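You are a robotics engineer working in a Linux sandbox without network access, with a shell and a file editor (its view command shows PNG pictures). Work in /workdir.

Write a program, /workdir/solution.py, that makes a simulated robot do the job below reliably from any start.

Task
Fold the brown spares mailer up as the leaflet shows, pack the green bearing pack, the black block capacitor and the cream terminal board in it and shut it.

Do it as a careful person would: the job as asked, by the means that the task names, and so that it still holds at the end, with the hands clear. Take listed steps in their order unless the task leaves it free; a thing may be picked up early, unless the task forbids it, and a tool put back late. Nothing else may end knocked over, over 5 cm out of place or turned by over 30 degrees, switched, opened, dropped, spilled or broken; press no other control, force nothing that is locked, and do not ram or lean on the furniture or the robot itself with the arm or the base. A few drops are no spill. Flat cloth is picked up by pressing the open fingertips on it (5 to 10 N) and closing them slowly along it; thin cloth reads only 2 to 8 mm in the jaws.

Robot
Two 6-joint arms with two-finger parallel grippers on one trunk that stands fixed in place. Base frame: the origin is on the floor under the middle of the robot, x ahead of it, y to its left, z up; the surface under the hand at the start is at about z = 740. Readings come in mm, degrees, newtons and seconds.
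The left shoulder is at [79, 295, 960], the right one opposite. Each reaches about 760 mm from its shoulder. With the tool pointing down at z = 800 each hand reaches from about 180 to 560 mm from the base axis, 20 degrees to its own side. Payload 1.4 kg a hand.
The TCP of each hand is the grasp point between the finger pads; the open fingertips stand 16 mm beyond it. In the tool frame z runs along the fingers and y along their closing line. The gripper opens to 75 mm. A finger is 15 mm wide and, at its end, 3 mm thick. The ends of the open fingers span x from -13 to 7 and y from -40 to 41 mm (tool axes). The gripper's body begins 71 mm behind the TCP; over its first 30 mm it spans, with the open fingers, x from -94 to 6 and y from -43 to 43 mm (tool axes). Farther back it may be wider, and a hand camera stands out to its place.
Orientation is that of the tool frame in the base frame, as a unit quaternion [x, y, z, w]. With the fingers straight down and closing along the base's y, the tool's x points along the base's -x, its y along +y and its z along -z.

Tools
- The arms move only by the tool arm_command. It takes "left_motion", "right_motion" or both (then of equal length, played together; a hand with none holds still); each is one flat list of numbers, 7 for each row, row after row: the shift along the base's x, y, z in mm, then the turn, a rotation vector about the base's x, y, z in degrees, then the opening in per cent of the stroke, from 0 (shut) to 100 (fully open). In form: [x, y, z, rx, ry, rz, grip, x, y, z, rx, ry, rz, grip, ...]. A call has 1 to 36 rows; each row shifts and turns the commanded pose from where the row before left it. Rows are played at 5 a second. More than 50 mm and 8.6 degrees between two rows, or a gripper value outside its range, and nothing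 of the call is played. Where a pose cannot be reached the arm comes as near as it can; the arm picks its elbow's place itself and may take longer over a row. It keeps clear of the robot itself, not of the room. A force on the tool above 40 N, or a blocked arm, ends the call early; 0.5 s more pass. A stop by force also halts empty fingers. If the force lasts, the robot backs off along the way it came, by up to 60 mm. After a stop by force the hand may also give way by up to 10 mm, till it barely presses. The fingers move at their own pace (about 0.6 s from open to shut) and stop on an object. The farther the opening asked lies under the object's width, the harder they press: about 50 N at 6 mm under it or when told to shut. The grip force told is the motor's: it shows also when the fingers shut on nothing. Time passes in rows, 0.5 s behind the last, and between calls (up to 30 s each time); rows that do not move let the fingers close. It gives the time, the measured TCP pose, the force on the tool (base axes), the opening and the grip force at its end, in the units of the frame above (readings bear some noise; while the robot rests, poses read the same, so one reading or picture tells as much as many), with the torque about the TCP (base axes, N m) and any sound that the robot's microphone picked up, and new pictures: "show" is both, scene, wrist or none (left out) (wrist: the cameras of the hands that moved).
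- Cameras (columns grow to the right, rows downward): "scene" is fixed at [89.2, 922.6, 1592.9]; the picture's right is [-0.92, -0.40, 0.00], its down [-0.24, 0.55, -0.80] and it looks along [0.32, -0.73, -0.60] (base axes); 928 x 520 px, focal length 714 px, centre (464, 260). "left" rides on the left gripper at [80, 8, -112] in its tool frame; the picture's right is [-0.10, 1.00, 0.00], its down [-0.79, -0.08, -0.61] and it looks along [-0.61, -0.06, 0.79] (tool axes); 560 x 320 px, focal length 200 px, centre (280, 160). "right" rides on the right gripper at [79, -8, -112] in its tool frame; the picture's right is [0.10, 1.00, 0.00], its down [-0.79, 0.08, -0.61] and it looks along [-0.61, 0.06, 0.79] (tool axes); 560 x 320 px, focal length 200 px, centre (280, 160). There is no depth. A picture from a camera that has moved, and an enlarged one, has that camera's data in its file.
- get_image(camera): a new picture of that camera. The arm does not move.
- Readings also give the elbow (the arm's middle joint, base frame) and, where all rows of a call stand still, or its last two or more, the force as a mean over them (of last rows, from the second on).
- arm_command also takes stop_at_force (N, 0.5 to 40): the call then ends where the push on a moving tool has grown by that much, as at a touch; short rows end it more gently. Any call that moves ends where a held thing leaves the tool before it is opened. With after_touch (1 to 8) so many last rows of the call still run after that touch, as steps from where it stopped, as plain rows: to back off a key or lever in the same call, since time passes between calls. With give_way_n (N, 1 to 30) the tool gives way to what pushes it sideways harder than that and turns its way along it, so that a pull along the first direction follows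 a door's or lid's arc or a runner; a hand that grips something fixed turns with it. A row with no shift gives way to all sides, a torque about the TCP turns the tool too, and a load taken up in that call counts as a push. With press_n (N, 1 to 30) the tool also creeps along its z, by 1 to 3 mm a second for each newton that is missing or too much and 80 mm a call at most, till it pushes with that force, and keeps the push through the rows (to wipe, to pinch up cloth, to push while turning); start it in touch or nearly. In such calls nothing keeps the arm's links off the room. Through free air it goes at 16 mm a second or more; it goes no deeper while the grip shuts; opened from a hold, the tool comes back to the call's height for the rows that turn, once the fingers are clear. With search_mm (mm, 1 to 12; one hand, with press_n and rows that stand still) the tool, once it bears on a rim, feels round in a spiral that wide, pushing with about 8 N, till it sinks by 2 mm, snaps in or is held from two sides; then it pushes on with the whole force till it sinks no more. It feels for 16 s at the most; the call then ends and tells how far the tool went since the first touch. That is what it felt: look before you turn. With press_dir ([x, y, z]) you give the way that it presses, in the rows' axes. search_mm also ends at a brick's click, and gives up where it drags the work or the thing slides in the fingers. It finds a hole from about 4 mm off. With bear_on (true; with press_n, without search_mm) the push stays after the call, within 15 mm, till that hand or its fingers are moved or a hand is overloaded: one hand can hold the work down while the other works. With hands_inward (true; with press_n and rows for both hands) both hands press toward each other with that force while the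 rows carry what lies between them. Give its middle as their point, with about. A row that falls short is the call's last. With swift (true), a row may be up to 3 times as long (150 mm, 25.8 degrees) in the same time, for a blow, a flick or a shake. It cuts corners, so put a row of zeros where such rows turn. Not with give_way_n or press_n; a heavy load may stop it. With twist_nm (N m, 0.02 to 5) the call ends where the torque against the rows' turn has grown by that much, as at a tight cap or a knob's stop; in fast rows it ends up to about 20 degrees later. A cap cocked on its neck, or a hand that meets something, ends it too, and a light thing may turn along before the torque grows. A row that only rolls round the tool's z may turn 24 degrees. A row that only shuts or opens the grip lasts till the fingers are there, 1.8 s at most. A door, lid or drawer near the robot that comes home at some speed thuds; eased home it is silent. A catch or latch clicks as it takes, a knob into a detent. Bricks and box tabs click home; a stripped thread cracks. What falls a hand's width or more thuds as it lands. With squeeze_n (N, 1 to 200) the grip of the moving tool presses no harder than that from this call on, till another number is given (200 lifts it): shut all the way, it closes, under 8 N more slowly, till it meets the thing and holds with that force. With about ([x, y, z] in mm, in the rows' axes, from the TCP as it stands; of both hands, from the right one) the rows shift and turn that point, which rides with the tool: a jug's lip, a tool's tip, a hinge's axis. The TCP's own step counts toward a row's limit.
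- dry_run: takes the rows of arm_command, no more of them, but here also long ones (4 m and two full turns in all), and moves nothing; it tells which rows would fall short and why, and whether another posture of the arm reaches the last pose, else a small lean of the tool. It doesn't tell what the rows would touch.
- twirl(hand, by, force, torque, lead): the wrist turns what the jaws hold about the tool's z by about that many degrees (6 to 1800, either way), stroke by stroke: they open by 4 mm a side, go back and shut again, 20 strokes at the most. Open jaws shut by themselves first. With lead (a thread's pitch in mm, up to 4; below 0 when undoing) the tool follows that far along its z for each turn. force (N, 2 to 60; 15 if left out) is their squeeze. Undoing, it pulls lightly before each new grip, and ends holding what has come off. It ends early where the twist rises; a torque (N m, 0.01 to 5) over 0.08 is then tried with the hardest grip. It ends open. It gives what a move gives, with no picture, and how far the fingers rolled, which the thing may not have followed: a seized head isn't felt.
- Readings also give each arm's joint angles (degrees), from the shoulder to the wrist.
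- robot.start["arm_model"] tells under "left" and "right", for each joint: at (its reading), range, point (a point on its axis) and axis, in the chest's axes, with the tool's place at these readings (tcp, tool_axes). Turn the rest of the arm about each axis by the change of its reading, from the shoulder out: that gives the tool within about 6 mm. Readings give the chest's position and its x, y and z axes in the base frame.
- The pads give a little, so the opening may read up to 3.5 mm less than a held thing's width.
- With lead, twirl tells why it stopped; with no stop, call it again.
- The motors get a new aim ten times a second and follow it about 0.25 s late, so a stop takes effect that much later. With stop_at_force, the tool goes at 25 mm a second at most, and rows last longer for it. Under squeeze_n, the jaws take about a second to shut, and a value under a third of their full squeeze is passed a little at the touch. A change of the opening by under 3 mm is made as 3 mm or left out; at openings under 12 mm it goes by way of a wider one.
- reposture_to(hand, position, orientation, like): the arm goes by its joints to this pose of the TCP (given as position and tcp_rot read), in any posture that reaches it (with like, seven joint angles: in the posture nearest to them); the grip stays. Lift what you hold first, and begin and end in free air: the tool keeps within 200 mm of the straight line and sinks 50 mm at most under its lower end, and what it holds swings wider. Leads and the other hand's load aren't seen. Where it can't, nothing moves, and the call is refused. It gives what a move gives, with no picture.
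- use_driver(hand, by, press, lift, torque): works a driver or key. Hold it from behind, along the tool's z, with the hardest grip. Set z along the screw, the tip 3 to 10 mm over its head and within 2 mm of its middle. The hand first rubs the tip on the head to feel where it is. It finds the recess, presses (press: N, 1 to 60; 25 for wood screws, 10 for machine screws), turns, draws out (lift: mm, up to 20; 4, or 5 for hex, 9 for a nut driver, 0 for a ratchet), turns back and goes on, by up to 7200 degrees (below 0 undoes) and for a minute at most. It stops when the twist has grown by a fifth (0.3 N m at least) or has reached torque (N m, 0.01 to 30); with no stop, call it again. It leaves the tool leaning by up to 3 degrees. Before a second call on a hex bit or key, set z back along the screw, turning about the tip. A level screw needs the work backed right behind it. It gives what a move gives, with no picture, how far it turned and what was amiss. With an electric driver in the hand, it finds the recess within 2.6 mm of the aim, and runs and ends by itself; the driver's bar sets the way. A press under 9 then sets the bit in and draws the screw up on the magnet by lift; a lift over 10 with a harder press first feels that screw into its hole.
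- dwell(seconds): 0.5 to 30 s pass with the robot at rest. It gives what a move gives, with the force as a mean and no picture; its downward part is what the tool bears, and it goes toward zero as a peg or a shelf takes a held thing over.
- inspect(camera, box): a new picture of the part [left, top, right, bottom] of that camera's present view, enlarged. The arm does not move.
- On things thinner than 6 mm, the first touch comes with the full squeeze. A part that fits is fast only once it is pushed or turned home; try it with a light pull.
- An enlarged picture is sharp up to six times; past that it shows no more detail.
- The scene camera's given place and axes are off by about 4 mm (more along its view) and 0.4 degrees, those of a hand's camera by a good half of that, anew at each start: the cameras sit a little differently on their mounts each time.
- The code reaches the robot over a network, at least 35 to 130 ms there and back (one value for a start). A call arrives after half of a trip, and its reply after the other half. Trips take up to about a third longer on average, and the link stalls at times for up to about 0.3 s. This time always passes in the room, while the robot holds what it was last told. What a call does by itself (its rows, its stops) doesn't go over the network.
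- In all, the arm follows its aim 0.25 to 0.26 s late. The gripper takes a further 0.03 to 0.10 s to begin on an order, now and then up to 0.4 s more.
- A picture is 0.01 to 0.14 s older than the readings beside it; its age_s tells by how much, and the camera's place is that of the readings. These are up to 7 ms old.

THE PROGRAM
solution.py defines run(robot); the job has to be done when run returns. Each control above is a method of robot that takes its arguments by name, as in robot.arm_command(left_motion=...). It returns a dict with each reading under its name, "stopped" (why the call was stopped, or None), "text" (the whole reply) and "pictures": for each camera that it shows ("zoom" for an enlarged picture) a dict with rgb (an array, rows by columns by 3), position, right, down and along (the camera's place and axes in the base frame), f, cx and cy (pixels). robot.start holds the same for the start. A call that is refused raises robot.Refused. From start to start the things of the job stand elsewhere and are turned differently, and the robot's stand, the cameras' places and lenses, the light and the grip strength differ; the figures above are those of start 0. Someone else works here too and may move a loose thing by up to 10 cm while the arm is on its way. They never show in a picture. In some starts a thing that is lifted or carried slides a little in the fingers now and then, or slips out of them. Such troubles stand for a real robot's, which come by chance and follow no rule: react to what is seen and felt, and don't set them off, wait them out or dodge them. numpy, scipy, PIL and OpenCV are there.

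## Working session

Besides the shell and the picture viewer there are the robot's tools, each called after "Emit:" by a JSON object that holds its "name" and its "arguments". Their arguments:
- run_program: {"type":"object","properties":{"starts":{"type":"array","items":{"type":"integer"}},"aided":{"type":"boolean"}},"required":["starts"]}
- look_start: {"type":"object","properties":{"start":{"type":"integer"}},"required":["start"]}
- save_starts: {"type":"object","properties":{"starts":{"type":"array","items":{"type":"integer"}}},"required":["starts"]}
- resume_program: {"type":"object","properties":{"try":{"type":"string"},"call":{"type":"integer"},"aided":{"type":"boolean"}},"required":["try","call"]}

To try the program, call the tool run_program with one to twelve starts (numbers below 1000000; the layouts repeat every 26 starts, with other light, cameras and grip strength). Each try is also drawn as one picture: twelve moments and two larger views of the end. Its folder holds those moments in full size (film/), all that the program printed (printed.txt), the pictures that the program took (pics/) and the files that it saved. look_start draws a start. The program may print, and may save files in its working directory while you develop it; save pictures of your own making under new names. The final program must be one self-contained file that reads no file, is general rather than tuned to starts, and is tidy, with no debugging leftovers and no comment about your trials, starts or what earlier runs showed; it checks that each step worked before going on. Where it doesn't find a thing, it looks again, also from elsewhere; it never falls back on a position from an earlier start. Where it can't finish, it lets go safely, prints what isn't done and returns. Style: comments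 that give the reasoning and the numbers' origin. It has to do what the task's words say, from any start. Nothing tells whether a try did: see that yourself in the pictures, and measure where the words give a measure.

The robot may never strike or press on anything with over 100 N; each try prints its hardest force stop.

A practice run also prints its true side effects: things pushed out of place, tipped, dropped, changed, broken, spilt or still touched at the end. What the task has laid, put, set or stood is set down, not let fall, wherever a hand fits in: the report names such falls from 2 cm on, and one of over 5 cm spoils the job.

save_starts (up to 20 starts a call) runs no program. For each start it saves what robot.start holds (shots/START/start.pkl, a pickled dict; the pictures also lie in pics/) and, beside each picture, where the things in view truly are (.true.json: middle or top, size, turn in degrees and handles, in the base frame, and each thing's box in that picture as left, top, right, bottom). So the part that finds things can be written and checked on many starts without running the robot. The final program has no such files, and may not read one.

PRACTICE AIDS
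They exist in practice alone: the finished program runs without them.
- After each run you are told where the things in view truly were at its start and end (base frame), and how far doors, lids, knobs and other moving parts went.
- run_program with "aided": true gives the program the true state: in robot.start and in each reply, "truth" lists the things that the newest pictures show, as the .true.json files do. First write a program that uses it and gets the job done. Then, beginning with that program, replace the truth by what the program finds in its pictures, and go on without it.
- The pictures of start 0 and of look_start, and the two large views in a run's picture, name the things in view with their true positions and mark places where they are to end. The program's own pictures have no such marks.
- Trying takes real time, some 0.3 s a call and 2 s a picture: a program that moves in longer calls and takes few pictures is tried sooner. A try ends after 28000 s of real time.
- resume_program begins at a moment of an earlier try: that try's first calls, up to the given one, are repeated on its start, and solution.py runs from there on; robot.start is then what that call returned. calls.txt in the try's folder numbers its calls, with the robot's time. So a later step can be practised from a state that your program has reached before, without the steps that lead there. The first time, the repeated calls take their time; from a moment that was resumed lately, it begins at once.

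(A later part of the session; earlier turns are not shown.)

```bash
cd /workdir; cat src/c_mailer.py src/d_sight.py src/f_watch.py src/dev.py
```

```text
# ----------------------------------------------------------------------------------- the mailer

# The die-cut, measured on pictures of the flat blank. Creases, from the middle of the base:
WALL, EAR, OUTER, TOP, INNER, LID, WING, TUCK = 56.5, 85.0, 88.4, 146.3, 153.1, 114.5, 77.0, 224.0
EAR_END, INNER_END = 137.3, 209.0
SIDES = {1: "right ", -1: "left "}


def die_cut():
    """Each panel, parents first: its parent, a point and the direction of its crease (folding up
    is positive) and its outline, anticlockwise on the flat blank."""
    def both(half):
        return half + [(-x, y) for x, y in reversed(half)]

    panels = {
        "base": (None, (0, 0), (1, 0), both([(OUTER, -WALL), (OUTER, WALL)])),
        "front wall": ("base", (0, -WALL), (-1, 0),
                       both([(0, -103.8), (7.4, -106.9), (10.5, -114.3), (EAR, -114.3), (EAR, -WALL)])),
        "back wall": ("base", (0, WALL), (1, 0), both([(EAR, WALL), (EAR, LID)])),
        "lid": ("back wall", (0, LID), (1, 0), both([(WING, LID), (WING, TUCK)])),
        "tuck": ("lid", (0, TUCK), (1, 0), both([(72.3, TUCK), (72.3, 254), (70.6, 262.4),
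                                                 (65.9, 269.6), (58.7, 274.3), (50.3, 276)])),
    }
    ear = [(EAR, 60), (133.3, 60), (EAR_END, 64), (EAR_END, 96.4), (112.5, 110.4), (EAR, 112.4)]
    right = {
        "front ear": ("front wall", EAR, [(x, -y) for x, y in reversed(ear)]),
        "back ear": ("back wall", EAR, ear),
        "outer wall": ("base", OUTER, [(OUTER, -57.9), (TOP, -57.9), (TOP, 57.9), (OUTER, 57.9)]),
        "wall top": ("outer wall", TOP, [(TOP, -54), (INNER, -54), (INNER, 54), (TOP, 54)]),
        "inner wall": ("wall top", INNER,
                       [(INNER, -54), (INNER_END, -50.8), (INNER_END, 50.8), (INNER, 54)]),
        "lid wing": ("lid", WING, [(WING, 117.3), (85, 118.8), (93, 122.5), (101, 128.5), (109, 138),
                                   (125.8, 163.5), (125.8, 200.5), (WING, 217.5)]),
    }
    for side, prefix in SIDES.items():
        for name, (parent, crease, outline) in right.items():
            panels[prefix + name] = (prefix + parent if parent in right else parent,
                                     (side * crease, 0), (0, -side),
                                     [(side * x, y) for x, y in outline[::side]])
    return {name: (parent, np.array([*point, 0.0]), np.array([*axis, 0.0]),
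                   np.array([(x, y, 0.0) for x, y in outline]))
            for name, (parent, point, axis, outline) in panels.items()}


PANELS = die_cut()


class Frame:
    """The mailer's frame as one hand sees it: x runs out to that hand's side, so one description
    of a move serves both hands."""

    def __init__(self, centre, yaw, side=1):
        self.origin = np.array([*centre, TABLE])
        self.axes = turn(Z, yaw) * [side, 1, 1]

    def at(self, x, y, z):
        return self.origin + self.axes @ [x, y, z]

    def way(self, x, y, z):
        return self.axes @ [x, y, z]

    def aim(self, along, camera):
        return attitude(self.way(*along), self.way(*camera))


class Mailer:
    """Where the mailer lies and how far each crease is folded."""

    def __init__(self, centre, yaw):
        self.centre, self.yaw = np.array(centre, float), yaw
        self.angles = dict.fromkeys(PANELS, 0.0)

    def frame(self, arm):
        return Frame(self.centre, self.yaw, arm.side)

    def placed(self):
        """Axes and origins that carry each panel from the flat die-cut to where it is."""
        poses = {None: (turn(Z, self.yaw), np.array([*self.centre, TABLE + CARD / 2]))}
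        for name, (parent, point, axis, _) in PANELS.items():
            axes, origin = poses[parent]
            folded = axes @ turn(axis, self.angles[name])
            poses[name] = folded, origin + (axes - folded) @ point
        return [np.array(column) for column in zip(*list(poses.values())[1:])]


class Part:
    """A thing to pack: its length, width and height, and where it lies."""

    def __init__(self, name, size):
        self.name, self.size = name, np.array(size, float)
        self.centre, self.yaw, self.floor = None, 0.0, TABLE

# --------------------------------------------------------------------------------------- seeing

# Hues as (log red/green, log green/blue), less the table's, which takes out a camera's cast.
CARD_HUE = np.array([0.51, 0.17])


class View:
    """A picture, and the place and axes (right, down, along) of the camera that took it."""

    def __init__(self, picture, position, axes, slack):
        self.position, self.axes = np.array(position, float), axes
        self.slack = slack      # how far off these may be, in mm and degrees
        self.f, self.middle = picture["f"], np.array([picture["cx"], picture["cy"]])
        self.rgb = cv2.GaussianBlur(picture["rgb"].astype(np.float32), (0, 0), 0.7) + 4
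        self.size = np.array(self.rgb.shape[1::-1])
        self.light = self.rgb.mean(2)
        self.tint = self.rgb @ np.float32([1.25, -0.5, -0.5])
        self.hue = -np.diff(np.log(cv2.GaussianBlur(self.rgb, (0, 0), 1)), axis=2)
        green = self.hue[self.hue[..., 0] < -0.15]
        self.hue -= np.median(green, axis=0) if len(green) > 500 else (-0.3, 0.09)
        self.card = self.like(CARD_HUE, (0.2, 0.17))
        self.table = self.like((0, 0), (0.2, 0.2))

    def like(self, hue, spread):
        """From 1 for pixels of that hue to 0 for those farther from it than the spread."""
        distance = np.linalg.norm((self.hue - np.float32(hue)) / np.float32(spread), axis=2)
        return np.clip(3 - 3 * distance, 0, 1)

    def local(self, points):
        return (points - self.position) @ self.axes

    def project(self, points):
        local = self.local(points)
        return self.middle + self.f * local[..., :2] / np.maximum(local[..., 2:], 1)

    def rays(self, pixels):
        flat = (pixels - self.middle) / self.f
        return flat @ self.axes[:, :2].T + self.axes[:, 2]

    def read(self, image, pixels):
        """The image's values between its pixels, and 0 outside it."""
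        return cv2.remap(image, np.float32(np.atleast_2d(pixels.T).T - 0.5).reshape(len(pixels), -1, 2),
                         None, cv2.INTER_LINEAR).reshape(pixels.shape[:-1] + image.shape[2:])


def table_grid(step, xs=(100, 800), ys=(-560, 600), z=TABLE):
    """Points on a level plane: rows go with x and columns with y."""
    x, y = np.meshgrid(np.arange(*xs, step), np.arange(*ys, step), indexing="ij")
    return np.dstack([x, y, np.full(x.shape, z)])


NAMES = list(PANELS)
PIVOTS, CREASES = (np.array([panel[i] for panel in PANELS.values()]) for i in (1, 2))


def lineage(name):
    return [name] + lineage(PANELS[name][0]) if name else []


def die_cut_samples():
    """A map of the flat die-cut, a pixel to the mm, that holds each panel's number plus one, and
    points every 6 mm round each panel with their outline's direction and their panel's number."""
    sheet, points = np.zeros((600, 600), np.uint8), []
    for number, (*_, outline) in enumerate(PANELS.values()):
        cv2.fillPoly(sheet, [np.int32(np.round(16 * (outline[:, :2] + 299.5)))], number + 1, shift=4)
        for a, b in zip(outline, np.roll(outline, -1, 0)):
            count = int(np.linalg.norm(b - a) / 6)
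            points += [(*(a + (b - a) * (i + 0.5) / count), *unit(b - a), number) for i in range(count)]
    points = np.array(points)
    tabs = (np.abs(points[:, 0]) == INNER_END) & (np.abs(np.abs(points[:, 1]) - 30) < 13)
    return sheet, points[~tabs, :3], points[~tabs, 3:6], points[~tabs, 6].astype(int)


SHEET, RIM_POINTS, RIM_WAYS, RIM_PANELS = die_cut_samples()
MOVED_BY = np.array([[crease in lineage(name) for crease in NAMES] for name in NAMES])


def depths(axes, origins, view, pixels):
    """For each panel and pixel, the depth at which the pixel's ray meets it, or infinity."""
    eye = np.einsum("pij,pi->pj", axes, view.position - origins)[:, None]
    rays = view.rays(pixels) @ axes
    depth = -eye[..., 2] / np.where(rays[..., 2] == 0, 1e-9, rays[..., 2])
    cell = np.clip(eye[..., :2] + depth[..., None] * rays[..., :2] + 300, 0, 599).astype(int)
    met = SHEET[cell[..., 1], cell[..., 0]] == np.arange(1, len(NAMES) + 1)[:, None]
    return np.where(met & (depth > 0), depth, np.inf)


class Edges:
    """The edges of the mailer that a view should show. Cut edges of the card are dark, so what
    shows is the outline of the face that is turned to the camera."""

    def __init__(self, box, view):
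        axes, origins = box.placed()
        facing = np.sign(((view.position - origins) * axes[:, :, 2]).sum(1))
        normals = axes[:, :, 2] * facing[:, None]
        own = RIM_PANELS
        points = np.einsum("pij,pj->pi", axes[own], RIM_POINTS) + origins[own] + normals[own] * CARD / 2
        pixels, depth = view.project(points), view.local(points)[:, 2]
        way = view.project(points + np.einsum("pij,pj->pi", axes[own], RIM_WAYS)) - pixels
        length = np.linalg.norm(way, axis=1) + 1e-9
        outward = way[:, ::-1] * [-1, 1] * (facing[own] / length)[:, None]
        scale = view.f / np.maximum(depth, 1)
        before = depths(axes, origins, view, pixels - outward * scale[:, None])
        beyond = depths(axes, origins, view, pixels + outward * 4 * scale[:, None])
        before[own, np.arange(len(own))] = np.inf
        free = np.isinf(beyond.min(0))
        behind = beyond.argmin(0)
        flush = (~free & ((normals[behind] * normals[own]).sum(1) > cos(25))
                 & (((points - origins[behind]) * normals[behind]).sum(1) < 4))
        shown = ((before.min(0) > depth) & ~flush & (depth > 40) & (length > 0.3 * scale)
                 & (np.abs(pixels - view.size / 2) < view.size / 2 - 4).all(1))
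        self.view, self.panels, self.points = view, own[shown], points[shown]
        self.pixels, self.outward, self.free = pixels[shown], outward[shown], free[shown]
        self.scale = scale[shown]

    def evidence(self, reach):
        """Offsets across each edge, in pixels, and how much the picture there looks like it, from
        0 to 1. Against the table the tint drops by a quarter of the brightness or more; against
        other card only the shade changes."""
        step = max(0.5, reach / 12)
        lag = int(np.ceil(1.2 / step))
        offsets = np.arange(-int(reach / step) - 2 * lag, int(reach / step) + 2 * lag + 1) * step
        pixels = self.pixels[:, None] + self.outward[:, None] * offsets[:, None]
        tint, light, card = (self.view.read(image, pixels)
                             for image in (self.view.tint, self.view.light, self.view.card))
        inner, outer = slice(lag, -3 * lag), slice(3 * lag, -lag)
        level = np.maximum(light[:, inner], light[:, outer]) + 8
        strength = (tint[:, inner] - tint[:, outer]) / level * (light[:, outer] > 1)
        shade = np.abs(light[:, inner] - light[:, outer]) / level * card[:, 4 * lag:]
        strength = np.where(self.free[:, None], strength, np.maximum(strength, 1.2 * shade))
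        return offsets[2 * lag:-2 * lag], np.clip(strength, 0, 1) * card[:, :-4 * lag] ** 0.3

    def matches(self, reach):
        """The offset at which each edge shows, and whether it does."""
        offsets, strength = self.evidence(reach)
        best = np.argmax(strength * np.exp(-0.5 * (offsets / reach) ** 2), axis=1)
        best, each = np.clip(best, 1, len(offsets) - 2), np.arange(len(strength))
        a, b, c = (strength[each, best + i] for i in (-1, 0, 1))
        peak = np.clip(0.5 * (a - c) / np.minimum(a - 2 * b + c, -1e-6), -1, 1)
        return offsets[best] + peak * (offsets[1] - offsets[0]), b > 0.08


def fit(box, views, place, creases, reaches=(12, 8, 6, 4, 3, 2, 2)):
    """Move the model and the cameras till the model's edges lie on those in the pictures.

    `place` (mm, degrees) and `creases` (degrees, by name) say how far each may be expected to
    move. Edges are sought within the `reaches`, in mm. The result is the share
    of each view's edges that were found, and the covariance of all that was fitted.
    """
    slack = np.r_[place[0], place[0], place[1], [creases.get(name, 1e-3) for name in NAMES],
                  np.ravel([[*np.repeat(view.slack, 3), 0.5] for view in views])]
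    moved, first = np.zeros(len(slack)), 3 + len(NAMES)
    for reach in reaches:
        axes, origins = box.placed()
        pivots = np.einsum("pij,pj->pi", axes, PIVOTS) + origins
        lines = np.einsum("pij,pj->pi", axes, CREASES)
        rows, misses, widths, shares = [], [], [], []
        for number, view in enumerate(views):
            edges = Edges(box, view)
            if not len(edges.points):
                shares.append(0)
                continue
            pixels = max(1.5, reach * np.median(edges.scale))
            offset, found = edges.matches(pixels)
            local = view.local(edges.points)
            slope = np.c_[edges.outward, -(edges.outward * local[:, :2]).sum(1) / local[:, 2]]
            world = slope @ view.axes.T
            row = np.zeros((len(local), len(slack)))
            row[:, :2] = world[:, :2]
            row[:, 2] = np.radians(np.cross(edges.points - origins[0], world)[:, 2])
            row[:, 3:first] = MOVED_BY[edges.panels] * np.radians(
                (np.cross(lines, edges.points[:, None] - pivots) * world[:, None]).sum(2))
            row[:, first + 7 * number:][:, :7] = np.c_[-slope, np.radians(np.cross(slope, local)),
                                                       edges.free / edges.scale]
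            rows.append(row[found])
            misses.append(((offset - edges.free * moved[first + 7 * number + 6]) / edges.scale)[found])
            widths.append((0.4 * pixels / edges.scale)[found])
            shares.append((found & (np.abs(offset) < 0.6 * pixels))[edges.free].sum())
        if not rows:
            return shares, np.diag(slack ** 2)
        rows, misses, widths = np.vstack(rows), np.concatenate(misses), np.concatenate(widths)
        step = np.zeros(len(slack))
        for _ in range(4):
            # Neighbouring points err alike, so each counts as if twice as uncertain.
            weights = 1 / (2 * widths) ** 2 / (1 + ((misses - rows @ step) / widths) ** 2) ** 2
            normal = (rows.T * weights) @ rows + np.diag(slack ** -2.0)
            step = np.linalg.solve(normal, (rows.T * weights) @ misses - moved / slack ** 2)
        moved += step
        box.centre, box.yaw = box.centre + step[:2], box.yaw + step[2]
        box.angles = {name: box.angles[name] + change for name, change in zip(NAMES, step[3:])}
        for view, change in zip(views, step[first:].reshape(-1, 7)):
            view.position = view.position + view.axes @ change[:3]
            view.axes = view.axes @ spin(change[3:6])
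    fit.moved = moved
    return shares, np.linalg.inv(normal)


def flat_candidates(views, count=3):
    """The likeliest places of the flat blank: card where it would lie, table all round it."""
    step = 6
    grid = table_grid(step, (-50, 950), (-620, 620), TABLE + CARD)
    evidence = sum(view.read(view.card - view.table, view.project(grid)) for view in views)
    inside = cv2.resize(np.float32(SHEET > 0), None, fx=1 / step, fy=1 / step, interpolation=cv2.INTER_AREA)
    template = 2 * inside - cv2.dilate(inside, np.ones((7, 7)))
    middle, found = (len(inside) - 1) / 2, []
    for yaw in range(0, 360, 4):
        turned = cv2.warpAffine(template, cv2.getRotationMatrix2D((middle, middle), -yaw, 1), template.shape)
        _, score, _, (column, row) = cv2.minMaxLoc(cv2.matchTemplate(evidence, turned.T.copy(), cv2.TM_CCORR))
        found.append((score, yaw, grid[row, column, :2] + middle * step))
    best = []
    for _, yaw, centre in sorted(found, key=lambda candidate: -candidate[0]):
        if all(abs(wrap(yaw - box.yaw)) > 20 for box in best):
            best.append(Mailer(centre, wrap(yaw)))
    return best[:count]

# Joint readings, the same for both arms. At REST a hand waits high beside the mailer and its camera
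# has all of it in view. The SURVEY postures keep each hand to its own side, 75 mm over the table or
# more, and were chosen so that together they best pin down the errors of the working postures.
REST = (16, -9, 98, 76, 77, -37)
SURVEY = [REST, (54, -11, 124, 67, 117, -80), (-2, 49, 65, 73, 55, -93), (-1, 29, 97, 76, 50, -91),
          (46, -3, 150, -7, 119, -56), (54, -15, 144, 35, 140, -8), (12, 51, 78, 76, 54, 47),
          (18, 37, 98, 58, 60, 59), (-28, 18, 123, 25, 29, 93), REST, (12, 15, 138, -15, 53, -33),
          (14, 12, 136, 4, 43, -45), REST]
FIXED = (1e-3, 1e-3)
WIDE = (30, 22, 16, 12, 8, 6, 4, 3, 2, 2)


class Watch(Rig):
    """What the cameras tell: the arms' errors, and where the mailer and the parts are."""

    def rest(self, arm, gap=OPEN):
        arm.posture(REST, gap)

    def sight_blank(self, view, guesses):
        """Fit this view's camera to the flat blank. Gives the blank's place that did it, the moved
        view and the covariance of its camera, or None if under 90 of the rim's 230 points show."""
        best = (90, None)
        for box in guesses:
            moved = copy.copy(view)
            (found,), covariance = fit(box, [moved], FIXED, {}, WIDE)
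            if found > best[0]:
                best = found, (box, moved, covariance[-7:-1, -7:-1])
        print('   sight', best[0])
        return best[1]

    def adjust_arm(self, arm, shots):
        """Find the joints' offsets, the foot's shift and the camera's mount that bring the camera
        to where each picture of the blank shows it to have been. Gives the worst misfit."""
        def misfits(values):
            arm.offset, arm.shift, arm.mount = np.split(values, [6, 9])
            for q, picture, position, axes, weight in shots:
                p, now = arm.camera(picture, q)
                yield weight @ np.r_[axes.T @ (p - position), rotvec(axes.T @ now)]

        spread = np.repeat([3, 15, 2.5, 0.3], [6, 3, 3, 3])     # the sizes that the task tells of
        values = least_squares(lambda v: np.concatenate([*misfits(v), v / spread]),
                               np.r_[arm.offset, arm.shift, arm.mount], loss="soft_l1",
                               f_scale=2, x_scale="jac", max_nfev=12).x
        return [np.linalg.norm(misfit) for misfit in misfits(values)]

    def calibrate(self):
        """The flat blank is the target: its die-cut is known and it lies on the table. The scene
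        camera says where, and both arms are then brought to agree with that."""
        for arm in self.arms:
            self.rest(arm)
        self.play(show="scene")
        picture = self.reply["pictures"]["scene"]
        view = View(picture, picture["position"], camera_axes(picture), (6, 0.5))
        self.box, *_ = self.sight_blank(view, flat_candidates([view]))
        fit(self.box, [view], (30, 5), {}, WIDE)
        shots = {arm: [] for arm in self.arms}
        self.log = []
        for posture in SURVEY:
            for arm in self.arms:
                arm.posture(posture).wait(2)
            self.play(show="wrist")
            self.log.append(self.reply)
            for arm in self.arms:
                picture = self.reply["pictures"][arm.name]
                view = View(picture, *arm.camera(picture), (30, 5))
                seen = self.sight_blank(view, [self.box]) or self.sight_blank(view, flat_candidates([view]))
                if seen:
                    box, view, covariance = seen
                    back = turn(Z, self.box.yaw - box.yaw)
                    position = [*self.box.centre, 0] + back @ (view.position - [*box.centre, 0])
                    # Play in the joints adds some 0.1 degree and 0.4 mm to each picture's error.
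                    weight = np.linalg.cholesky(np.linalg.inv(
                        covariance + np.diag(np.repeat([0.4, 0.1], 3) ** 2))).T
                    shots[arm].append((arm.q, picture, position, back @ view.axes, weight))
                    misfits = self.adjust_arm(arm, shots[arm])
                    if posture is SURVEY[-1]: print(arm.name, np.array(misfits), arm.offset, arm.shift, arm.mount)

# ======== development only
import pickle, sys
np.set_printoptions(precision=1, suppress=True, linewidth=200)
CAL18={'left':([0.15,1.34,-0.84,-4.78,1.45,-2.22],[-22.5,-1.44,5.5]),'right':([-0.84,-0.01,0.63,1.57,0.31,0.26],[5.5,4.16,0.71])}
class Counted:
    def __init__(s,robot,n=0): s.robot=robot; s.n=n; s.start=robot.start; s.Refused=robot.Refused; s.mock=(type(robot).__name__=='Mock'); s.T={}; s.eat(robot.start)
    def eat(s,r):
        s.seen=set()
        for t in r.get('truth') or []: n=t['name'].replace('brown spares mailer ','').replace(' flap',''); s.T[n]=t; s.seen.add(n)
    def __getattr__(s,k):
        f=getattr(s.robot,k)
        def call(**kw):
            s.n+=1; r=f(**kw); s.eat(r)
            for l in r['text'].split('\n'):
                if l=='taken' or 'cx and cy' in l or 'stops so far' in l: continue
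                if ':' not in l or 'reach' in l or 'stop' in l or 'sound' in l or 'heard' in l: print('  !!',s.n,l[:200])
            return r
        return call
def short(n): return ''.join(w[0] for w in n.split()).upper() if ' ' in n else n
def tell(job,tag=''):
    rb=job.robot; T=rb.T; m=T['brown spares mailer']
    print(f"[{tag}] c{rb.n} t{job.reply['t']:.0f} box({m['centre'][0]:.0f},{m['centre'][1]:.0f},{m['yaw']:.0f},tilt{m['tilt']:.0f})",' '.join(f"{short(n)}{t['now']:.0f}" for n,t in sorted(T.items()) if 'now' in t and n in rb.seen and abs(t['now']-rb.__dict__.setdefault('told',{}).get(n,0))>1.4))
    rb.told|={n:t['now'] for n,t in T.items() if 'now' in t and n in rb.seen and abs(t['now']-rb.told.get(n,0))>1.4}
    if rb.mock:
        h=rb.robot.report()
        if h: print(f'      f{len(rb.robot.film)-1} hits:',h)
def truth_look(job,tag='',cam='scene'):
    job.play()
    if not job.robot.mock:
        c=job.robot.__dict__.setdefault('cam',pickle.load(open('/workdir/shots/18/start.pkl','rb'))['pictures']['scene'])
        v=np.r_[job.box.centre+[30,0],790]-c['position']; u=[c['cx']+c['f']*(v@c['right'])/(v@c['along']),c['cy']+c['f']*(v@c['down'])/(v@c['along'])]
        r=job.robot.inspect(camera='scene',box=[int(u[0]-150),int(u[1]-120),int(u[0]+150),int(u[1]+105)])
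        if not r.get('truth'): print('no truth in zoom'); job.robot.get_image(camera='scene')
        im=cv2.putText(r['pictures']['zoom']['rgb'][...,::-1].copy(),f'{job.robot.n} {tag}',(5,40),0,1.4,(0,255,255),2); cv2.imwrite(f'z{job.robot.n:03d}.png',im)
    T=job.robot.T; m=T['brown spares mailer']; job.box.centre=np.array(m['centre'][:2],float); job.box.yaw=m['yaw']
    for n in job.box.angles:
        if n in T: job.box.angles[n]=T[n]['now']
    if not hasattr(job,'parts'): job.parts=[Part('green bearing pack',(50,50,18)),Part('black block capacitor',(47,42,21)),Part('cream terminal board',(56,36,23))]
    for p in job.parts:
        if p.name in T:
            t=T[p.name]; moved=p.centre is None or np.linalg.norm(p.centre-t['centre'][:2])>1.5
            p.centre,p.yaw,p.floor=np.array(t['centre'][:2],float),t['yaw'],t['centre'][2]-p.size[2]/2
            f=job.box.frame(job.right)
            if moved: print('     ',p.name,f.axes.T@(t['centre']-f.origin),'yaw %.0f tilt %.0f'%(wrap(t['yaw']-job.box.yaw),t['tilt']))
    tell(job,tag)
def save(job,name):
    job.play(); rb=job.robot
    if rb.mock:
        m=rb.robot; pickle.dump((m.d.qpos.copy(),m.d.qvel.copy(),{k:getattr(m,k) for k in('rest','hi','lo','crept','qc','cmd','g','gs','sq','n')}),open('/workdir/tmp/mock_'+name+'.sim','wb'))
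    d={k:v for k,v in job.__dict__.items() if k not in('robot','left','right','arms','box','reply','parts')}
    pickle.dump((rb.n,rb.T,d,job.left.__dict__,job.right.__dict__,job.box.__dict__),open(('/workdir/tmp/mock_' if rb.mock else '')+name+'.pkl','wb')); print('CHECKPOINT',name,'call',rb.n)
def load(robot,name,run=None):
    mock=(type(robot).__name__=='Mock')
    if mock:
        robot.d.qpos[:],robot.d.qvel[:],d=pickle.load(open('/workdir/tmp/mock_'+name+'.sim','rb')); robot.__dict__|=d; robot.run(.1,robot.qc); robot.start=robot.read()
    n,T,d,l,r,b=pickle.load(open('/workdir/tmp/mock_'+name+'.pkl' if mock else f'/workdir/runs/{run}/{name}.pkl','rb'))
    job=Job.__new__(Job); job.__dict__=d; job.robot=Counted(robot,n); job.robot.T=T|job.robot.T; job.reply=robot.start
    for k,c,v in(('left',Arm,l),('right',Arm,r),('box',Mailer,b)): o=c.__new__(c); o.__dict__=v; setattr(job,k,o)
    job.arms=(job.left,job.right); job.parts=[Part('green bearing pack',(50,50,18)),Part('black block capacitor',(47,42,21)),Part('cream terminal board',(56,36,23))]; return job
def begin(robot):
    job=Job(Counted(robot)); m=job.robot.T['brown spares mailer']; job.box=Mailer(m['centre'][:2],m['yaw']); job.edge=(robot.edge if job.robot.mock else 330)
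    for a in job.arms: a.offset,a.shift=map(np.array,CAL18[a.name])
    return job
Job.look=truth_look
Job.tell=lambda job,tag='': (job.play(),tell(job,tag))

def probe(job,arm,tag='',pic=False):
    job.play(); c=job.box.centre.copy(),job.box.yaw
    if not job.robot.mock:
        I=[]; seen=set()
        for cam in ((arm.name,job.other(arm).name) if pic is True else pic or ()):
            I.append(job.robot.get_image(camera=cam)['pictures'][cam]['rgb'][...,::-1]); seen|=job.robot.seen
        I=[cv2.resize(i,(560,320)) for i in I]
        job.robot.seen=seen; cv2.imwrite(f'z{job.robot.n:03d}.png',np.vstack(I))
    tell(job,tag)
    m=job.robot.T['brown spares mailer']; f=Frame(m['centre'][:2],m['yaw'],arm.side); job.box.centre,job.box.yaw=c
    for a in (arm,):
        J=a.chain(a.q+a.offset,TIP)[2]; lag=np.where(a.heading>0,a.friction[1],a.friction[0])*(a.heading!=0)
        tau=np.radians(a.aim-a.q-lag)*STIFFNESS; w=1/(STIFFNESS*np.abs(FRICTION).mean(0)); F=np.linalg.lstsq(J[:3].T/1000*w[:,None],tau*w,rcond=None)[0]
        print('     ',a.name[0],'tip',f.axes.T@(a.pose()[0]-f.origin),'miss',f.axes.T@a.miss(),'F',f.axes.T@F,'read',-f.axes.T@np.array(job.reply[a.name+'_wrist_force']),*(('dq',a.wanted-a.q) if a is arm else ()))
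Job.probe=probe
```

```bash
cd /workdir; sed -n 1,340p src/m_job.py
```

```text
# -------------------------------------------------------------------------------------- the job

# Places on the right half of the flat blank's rim that a fingertip can push, with the bearing of
# the inward normal there.
RIM = [(40, -114.3, 90), (75, -114.3, 90), (137.3, -80, 180), (165, -53.3, 90), (190, -52, 90),
       (209, 0, 180), (212, 30, 180), (212, -30, 180), (165, 53.3, 270), (190, 52, 270),
       (137.3, 80, 180), (125.8, 182, 180), (105, 207.7, 251), (72.3, 245, 180), (30, 276, 270)]
CENTROID = 47j      # of the die-cut's area; points in the plane are complex numbers here
GYRATION = 135.0    # the mean lever of the table's friction about it


def heading(angle):
    return np.exp(1j * np.radians(angle))


def pushes():
    """Contact, inward normal, pole and turn of each push tried. While the fingertip sticks to the
    rim, friction's ellipsoidal limit surface makes the blank turn about a pole fixed in it."""
    found = []
    for x, y, bearing in RIM + [(-x, y, 180 - bearing) for x, y, bearing in RIM]:
        for slant in (-20, 0, 20):
            contact, force = complex(x, y), heading(bearing + slant)
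            rate = (np.conj(contact - CENTROID) * force).imag / GYRATION ** 2
            pole = CENTROID + 1j * force / rate
            found += [(contact, heading(bearing), pole, np.sign(rate) * length / abs(contact - pole))
                      for length in (8, 16, 30, 50, 80, 120, 170)]
    contact, normal, pole, angle = np.array(found).T
    return contact, normal, pole, angle.real


class Job(Watch):
    def lift(self, arm, height=90):
        """Queue the way straight up to this height over the table."""
        arm.to(by=Z * max(0, TABLE + height - arm.pose(arm.wanted)[0][2]), speed=200)

    # ---- bringing the blank in front of the robot

    def ranked_pushes(self, goal):
        """The pushes in the order of their worth, looking three pushes ahead."""
        contact, _, pole, angle = pushes()
        feet = np.array([complex(*arm.points[0][:2]) for arm in self.arms])
        centre, yaw = np.array([complex(*self.box.centre)]), np.array([heading(self.box.yaw)])
        start = centre + yaw * CENTROID
        first, total = np.arange(len(pole))[None], 0
        for weight in (1, 1.5, 2):
            centre, yaw = centre[:, None], yaw[:, None]
            path = [centre + yaw * (pole + (contact - pole) * np.exp(1j * angle * part))
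                    for part in (0, 0.5, 1)]
            centre, yaw = centre + yaw * pole * (1 - np.exp(1j * angle)), yaw * np.exp(1j * angle)
            middle = centre + yaw * CENTROID
            span = np.abs(np.array(path)[..., None] - feet)
            fine = ((np.real(path).min(0) > self.edge + 15)
                    & ((span.max(0) < 570) & (span.min(0) > 230)).any(-1)
                    & (middle.real > min(self.edge + 80, start.real))
                    & (middle.real < max(self.edge + 190, start.real))
                    & (np.abs(middle.imag) < max(70, np.abs(start.imag))))
            off = middle - goal - heading(-90) * CENTROID
            cost = np.sqrt(off.real ** 2 + 0.3 * off.imag ** 2 + (150 * np.angle(yaw * 1j)) ** 2)
            total = np.where(fine, total + weight * np.maximum(cost, 4), np.inf).ravel()
            best = np.argsort(total)[:3000 if weight == 2 else 250]
            first, total = np.broadcast_to(first, fine.shape).ravel()[best, None], total[best, None]
            centre, yaw = centre.ravel()[best], yaw.ravel()[best]
        return list(dict.fromkeys(first[np.isfinite(total)]))

    def push_blank(self, goal):
        """One push at the rim, with the shut fingertips sliding on the table."""
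        centre, yaw = complex(*self.box.centre), heading(self.box.yaw)
        for index in self.ranked_pushes(goal)[:40]:
            contact, normal, pole, angle = (column[index] for column in pushes())
            track = [contact - 18 * normal] + [pole + (contact - 4 * normal - pole) * np.exp(1j * a)
                                               for a in np.linspace(0, angle, 5)]
            track = [np.array([p.real, p.imag, TABLE]) for p in centre + yaw * np.array(track)]
            for lean in (5, 15, 25, 35):
                for arm in sorted(self.arms, key=lambda a: np.linalg.norm(a.points[0] - track[3])):
                    out = unit((track[3] - arm.points[0]) * [1, 1, 0])
                    axes = attitude(out * sin(lean) - Z * cos(lean), -out)
                    if all(arm.reaches(p, axes) for p in (track[0] + 60 * Z, track[0], track[3],
                                                         track[5], track[5] + 90 * Z)):
                        print('   push',arm.name,contact,lean,'-> %.0f %.0f %.0f'%((q:=centre+yaw*pole*(1-np.exp(1j*angle))).real,q.imag,self.box.yaw+np.degrees(angle)))
                        return self.slide_tip(arm, [p + lowest(axes) * Z for p in track], axes)
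        raise Stuck("no hand reaches a rim of the blank to push it into place")

    def slide_tip(self, arm, track, axes):
        self.rest(self.other(arm))
        if arm.pose(arm.wanted)[0][2] > TABLE + 150:
            self.meet()
        arm.swing(track[0] + 60 * Z, axes, gap=0).to(track[0] + 8 * Z)
        self.settle(arm, 3)
        arm.to(track[0], speed=40).to(push=-6 * Z)
        for a, b in zip(track, track[1:]):
            arm.to(b, push=-6 * Z + 5 * unit(b - a), speed=70)
        arm.wait(1).to(push=-4 * Z).to(by=3 * Z - 3 * unit(track[-1] - track[-2]))
        self.lift(arm)
        self.play()

    def place_blank(self):
        """Turn the front wall toward the robot, where both hands reach all of the mailer."""
        goal = complex(403, 0)
        for _ in range(25):
            off = complex(*self.box.centre) - goal
            if abs(off.real) < 8 and abs(off.imag) < 22 and abs(wrap(self.box.yaw + 90)) < 5:
                return
            self.push_blank(goal)
            self.look()
        raise Stuck("the blank could not be pushed into place")

    # ---- folding

    def prise(self, arm, crease, out, width, least=0, top=34, squeeze=13, force=20):
        """Start a flap that lies flat on the table, so that a fingertip fits under it.

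        The open jaws straddle it: one fingertip bears on the card behind the crease, the other
        stands on the table at the flap's rim. They close gently, and a quick roll about the first
        carries the rim up by friction. At 34 degrees the crease keeps some 15.
        """
        f = self.box.frame(arm)
        behind = OPEN - width - 7
        pivot = f.at(*crease, CARD) - behind * f.way(*out)
        out, ahead = f.way(*out), f.way(out[1], out[0], 0)

        def across(roll):
            return out * cos(roll) + Z * sin(roll)

        def pose(roll, gap, lean):
            axes = attitude(across(roll - 90) * cos(lean) + ahead * sin(lean), -ahead)
            return pivot + 5 * sin(lean) * Z + across(roll) * gap / 2, axes

        def bearing(roll, gap):
            """20 N down, borne by the inner fingertip."""
            return np.r_[-force * Z, np.cross(across(roll) * gap / 2, force * Z)]

        lean = next((lean for lean in range(least, 41, 5)
                     if arm.reaches(*pose(top, 65, lean)) and arm.reaches(*pose(-3, OPEN, lean))), 40)
        print('lean', lean)
        p, axes = pose(-3, OPEN, lean)
        arm.swing(p + 50 * Z - 20 * ahead, axes, OPEN).to(p + 8 * Z, speed=80)
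        self.settle(arm)
        arm.to(p, speed=30).to(push=-4 * Z).to(push=bearing(-3, 0.4 * OPEN))
        self.play()
        arm.to(gap=61, push=bearing(-3, 0.7 * OPEN)).wait(3)
        self.play(squeeze_n=squeeze)
        print('gap', arm.opening, 'miss', arm.miss())
        for roll in np.linspace(0, top, 7)[1:]:
            gap = np.sqrt(width ** 2 - (behind * sin(roll)) ** 2) + behind * cos(roll)
            arm.to(*pose(roll, gap, lean), gap=45, push=bearing(roll, gap))
        arm.wait(1)
        self.look('rolled')
        print('gap', arm.opening)
        arm.wait(2, OPEN).to().to(by=5 * out + 15 * Z).to(p + 60 * Z - 20 * ahead, axes)
        self.play(squeeze_n=200)

    def press(self, arm, p, axes, force=14):
        """Queue the shut fingertips down on the card at p, to hold it."""
        p = p + lowest(axes) * Z
        arm.swing(p + 75 * Z, axes, 0).to(p + 6 * Z).to(p, speed=30).to(push=-force * Z)

    def hold(self, holder, x, y, along, camera):
        f = self.box.frame(holder)
        self.press(holder, f.at(x, y, CARD), f.aim(along, camera))

    def release(self, arm):
        """Queue both hands away from the mailer, the holding one last."""
        holder = self.other(arm)
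        self.lift(arm, 130)
        self.meet()
        self.rest(arm)
        holder.to().to(by=90 * unit(Z - holder.pose(holder.wanted)[1][:, 2]))
        self.rest(holder)

    def slip_under(self, arm, entry, inside, axes, hover=3, drag=1.5):
        """Slide the shut fingertips under a prised flap, from `entry` on the table to `inside`.

        A tilted finger that is pushed along the table digs in, so it feels the table first and
        then keeps 3 to 5 mm above it.
        """
        level = lowest(axes) * Z
        arm.swing(entry + level + 55 * Z, axes, 0).to(entry + level + 7 * Z)
        self.settle(arm, 2.5)
        arm.to(entry + level - Z, speed=40).to(push=-4 * Z)
        self.play()
        felt = arm.pose()[0][2] + 0.7 - TABLE      # 4 N bend the arm by 0.7 mm unseen
        print('felt', felt - level[2])
        if felt > level[2] - 5:                    # else the entry lies beyond the table's edge
            level = felt * Z
        arm.to(entry + level + hover * Z)
        self.settle(arm, 1.2)
        print('hover miss', arm.miss())
        arm.to(inside + level + (hover + np.linalg.norm(inside - entry) / 20) * Z, speed=50, push=drag * unit(inside - entry))
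        self.look('under')
        print('under miss', arm.miss())

    def crease_back(self, arm, top=140, hold=8):
        f = self.box.frame(arm)

        def pose(angle, radius, x, rise, bearing, off=6):
            p = f.at(x, WALL + radius * cos(angle) + off * sin(angle),
                     CARD / 2 + radius * sin(angle) - off * cos(angle))
            return p, f.aim((-cos(rise) * cos(bearing), cos(rise) * sin(bearing), -sin(rise)), -Y)

        self.slip_under(arm, f.at(137, 160, 0), f.at(92, 156, 0), pose(0, 0, 0, 35, 26)[1])
        for stop in ((14, 99, 92, 31, 24), (28, 98, 92, 27, 18), (42, 97, 92, 24, 12), (56, 96, 92, 22, 6), (70, 95, 92, 22, 0)):
            arm.to(*pose(*stop), push=2 * f.way(0, -sin(stop[0]), cos(stop[0])))
        arm.to(*pose(45, 92, 96, 24, 5)).to(*pose(28, 86, 100, 25, 8)).to(*pose(14, 78, 100, 27, 10))
        arm.to(*pose(15, 76, 62, 27, 10))
        for stop in ((30, 74, 62, 25, 6), (48, 73, 64, 23, 0), (66, 72, 66, 22, -5), (84, 70, 66, 22, -8), (88, 42, 66, 22, -8)):
            arm.to(*pose(*stop), push=2 * f.way(0, -sin(stop[0]), cos(stop[0])))
        for angle in np.linspace(100, top, 6):
            arm.to(*pose(angle, 44, 66, 26, 0), push=angle / 30 * f.way(0, -sin(angle), cos(angle)))
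        self.insist(arm, hold)
        for angle in np.linspace(top, 68, 5)[1:]:
            arm.to(*pose(angle, 40, 66, 22, 0))
        arm.to(by=f.way(85, 0, 15))

    def crease_front(self, arm, top=148, hold=9, x=40):
        f = self.box.frame(arm)

        def axes(angle):
            return f.aim((-np.interp(angle, [30, 100], [0.2, 0.7]), np.interp(angle, [20, 75], [0.52, 0.85]), -1), X)

        def arc(angle, radius=44, off=5):
            return f.at(x, -WALL - radius * cos(angle) - off * sin(angle),
                        CARD / 2 + radius * sin(angle) - off * cos(angle))

        self.slip_under(arm, f.at(x, -121, 0), f.at(x, -112, 0), axes(0), 1.5, 0)
        for angle, y, z in ((20, -111.5, 9), (32, -107.5, 20), (45, -99, 31), (60, -86, 41), (75, -73, 47), (90, -61, 49)):
            push = (2.2 + angle / 35) * f.way(0, sin(angle), cos(angle)) + max(0, 1.5 - angle / 50) * f.way(0, cos(angle), -sin(angle))
            arm.to(f.at(x, y, z), axes(angle), push=push, speed=60)
        for angle in np.linspace(102, top, 5):
            arm.to(arc(angle, 46), axes(angle), push=5 * f.way(0, sin(angle), cos(angle)))
        self.insist(arm, hold)
        for angle in np.linspace(top, 70, 5)[1:]:
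            arm.to(arc(angle))

    def insist(self, arm, seconds):
        """Push harder till the fingertips are where they are wanted, and stay: a crease that is
        held takes more set."""
        self.play()
        for _ in range(3):
            way = unit(arm.push[:3])
            short = arm.miss() @ way
            print('short', short, 'push', arm.push[:3])
            if short < 2.5:
                break
            arm.to(push=arm.push[:3] + way * min(3, 0.3 * short))
            self.play()
        self.look('flat')
        self.take(self.robot.dwell(seconds=seconds))
        if seconds > 6: self.look('held')

    def walls(self):
        arm, holder = self.right, self.left
        self.prise(arm, (45, -WALL), -Y, 57.8, squeeze=13, force=18)
        self.look('prised')
        self.prise(arm, (WING, 174), X, 48.8, top=30, squeeze=12, force=15)
        self.look('prised'); save(self, 'prised')
        self.back_wall(); save(self, 'back')
        self.front_wall()

    def back_wall(self):
        self.hold(self.left, 10, -3, (-0.15, 0.85, -1), X)
        self.crease_back(self.right)
        self.release(self.right)
        self.look('back done')

    def front_wall(self):
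        self.hold(self.left, 25, 16, (-0.7, 0.16, -1), X)
        self.crease_front(self.right)
        self.release(self.right)
        self.look('front done')

    def hold_inside(self, holder):
        self.hold(holder, 28, -8, (-0.3, 0.55, -1), -Y)

    def lean_lid_back(self, arm):
        f = self.box.frame(arm)
        upright, leaning = f.aim((-0.2, 0.03, -1), -Y), f.aim((-0.3, 0.55, -1), -Y)
        self.hold(arm, 20, 0, (-0.3, 0.55, -1), -Y)
        arm.to(axes=upright, push=np.r_[f.way(0, 3, -14), np.cross(f.way(0, 82, 85), f.way(0, 3.3, -3.3))]).wait(8)
        self.probe(arm, 'leaned', ['scene'])
        arm.to(axes=leaning, push=-14 * Z)

    def fold_ear(self, arm, end, top=155, hold=5):
        f = self.box.frame(arm)
        bearing = 16 if end > 0 else 5
        axes = f.aim((-cos(20) * cos(bearing), cos(20) * sin(bearing), -sin(20)), -Y)

        def arc(angle, radius=38, off=8):
            return f.at(EAR + radius * cos(angle) + off * sin(angle),
                        end * (WALL - radius * sin(angle) + off * cos(angle)), 20)

        start = arc(-36, 44)
        arm.swing(start + f.way(45, 0, 35), axes, 0).to(start + f.way(35, 0, 0))
        self.settle(arm, 3)
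        arm.to(start)
        for angle in np.linspace(0, top, 9):
            arm.to(arc(angle), push=angle / 200 * f.way(-sin(angle), -end * cos(angle), 0))
        self.insist(arm, hold)
        for angle in (130, 105, 80):
            arm.to(arc(angle))
        arm.to(by=f.way(60, 0, 10))

    def ears(self, arm):
        self.fold_ear(arm, 1)
        self.fold_ear(arm, -1)
        self.lift(arm, 70)

    def prop(self, arm, end):
        f = self.box.frame(arm)
        axes = f.aim((-2.2, 0.1, -1), -Y) if end > 0 else f.aim((-1, 0.5, -1), X - Y)
        arm.swing(f.at(165, 0, 85), axes, 0).to(f.at(165, end * 95, 60)).to(f.at(62, end * 90, 42))
        self.settle(arm, 3)
        arm.to(f.at(62, end * 63 - 1, 42), push=f.way(0, -1.2 * end, 0), speed=60).wait(2)

    def unprop(self, arm, end):
        f = self.box.frame(arm)
        arm.to(f.at(66, end * 85, 42)).to(f.at(165, end * 95, 70))

    def side_tools(self, arm, y=-14, radius=38):
        f = self.box.frame(arm)

        def ray(angle):
            return f.way(cos(angle), 0, sin(angle))

        def tilted(tilt):
            lean = np.interp(tilt, [35, 55], [32, 22])
            return f.aim((-sin(tilt) * cos(lean), sin(lean), -cos(tilt) * cos(lean)), -Y)

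        def contact(outer, inner):
            """Where the fingertip's face bears on the inner wall. While the wall is flatter than the finger, its rim rides on the finger."""
            way = outer + inner
            steep, rest = max(way, 42), INNER_END - INNER - radius
            return (f.at(OUTER, y, CARD / 2) + (TOP - OUTER) * ray(outer) + (INNER - TOP) * ray(outer + np.interp(inner, [0, 50, 120, 150], [0, 16, 75, 92]))
                    + (radius + rest) * ray(way) - rest * ray(steep) + 3.5 * ray(steep - 90))

        def jaws(p, tilt, gap, force, couple=0, shut=None):
            axes = tilted(tilt)
            middle = p + gap / 2 * ray(-tilt)
            moment = np.cross(p - middle, force) + couple * np.cross(ray(0), ray(90))
            arm.to(middle, axes, gap if shut is None else shut, speed=70, push=np.r_[force, moment])
```

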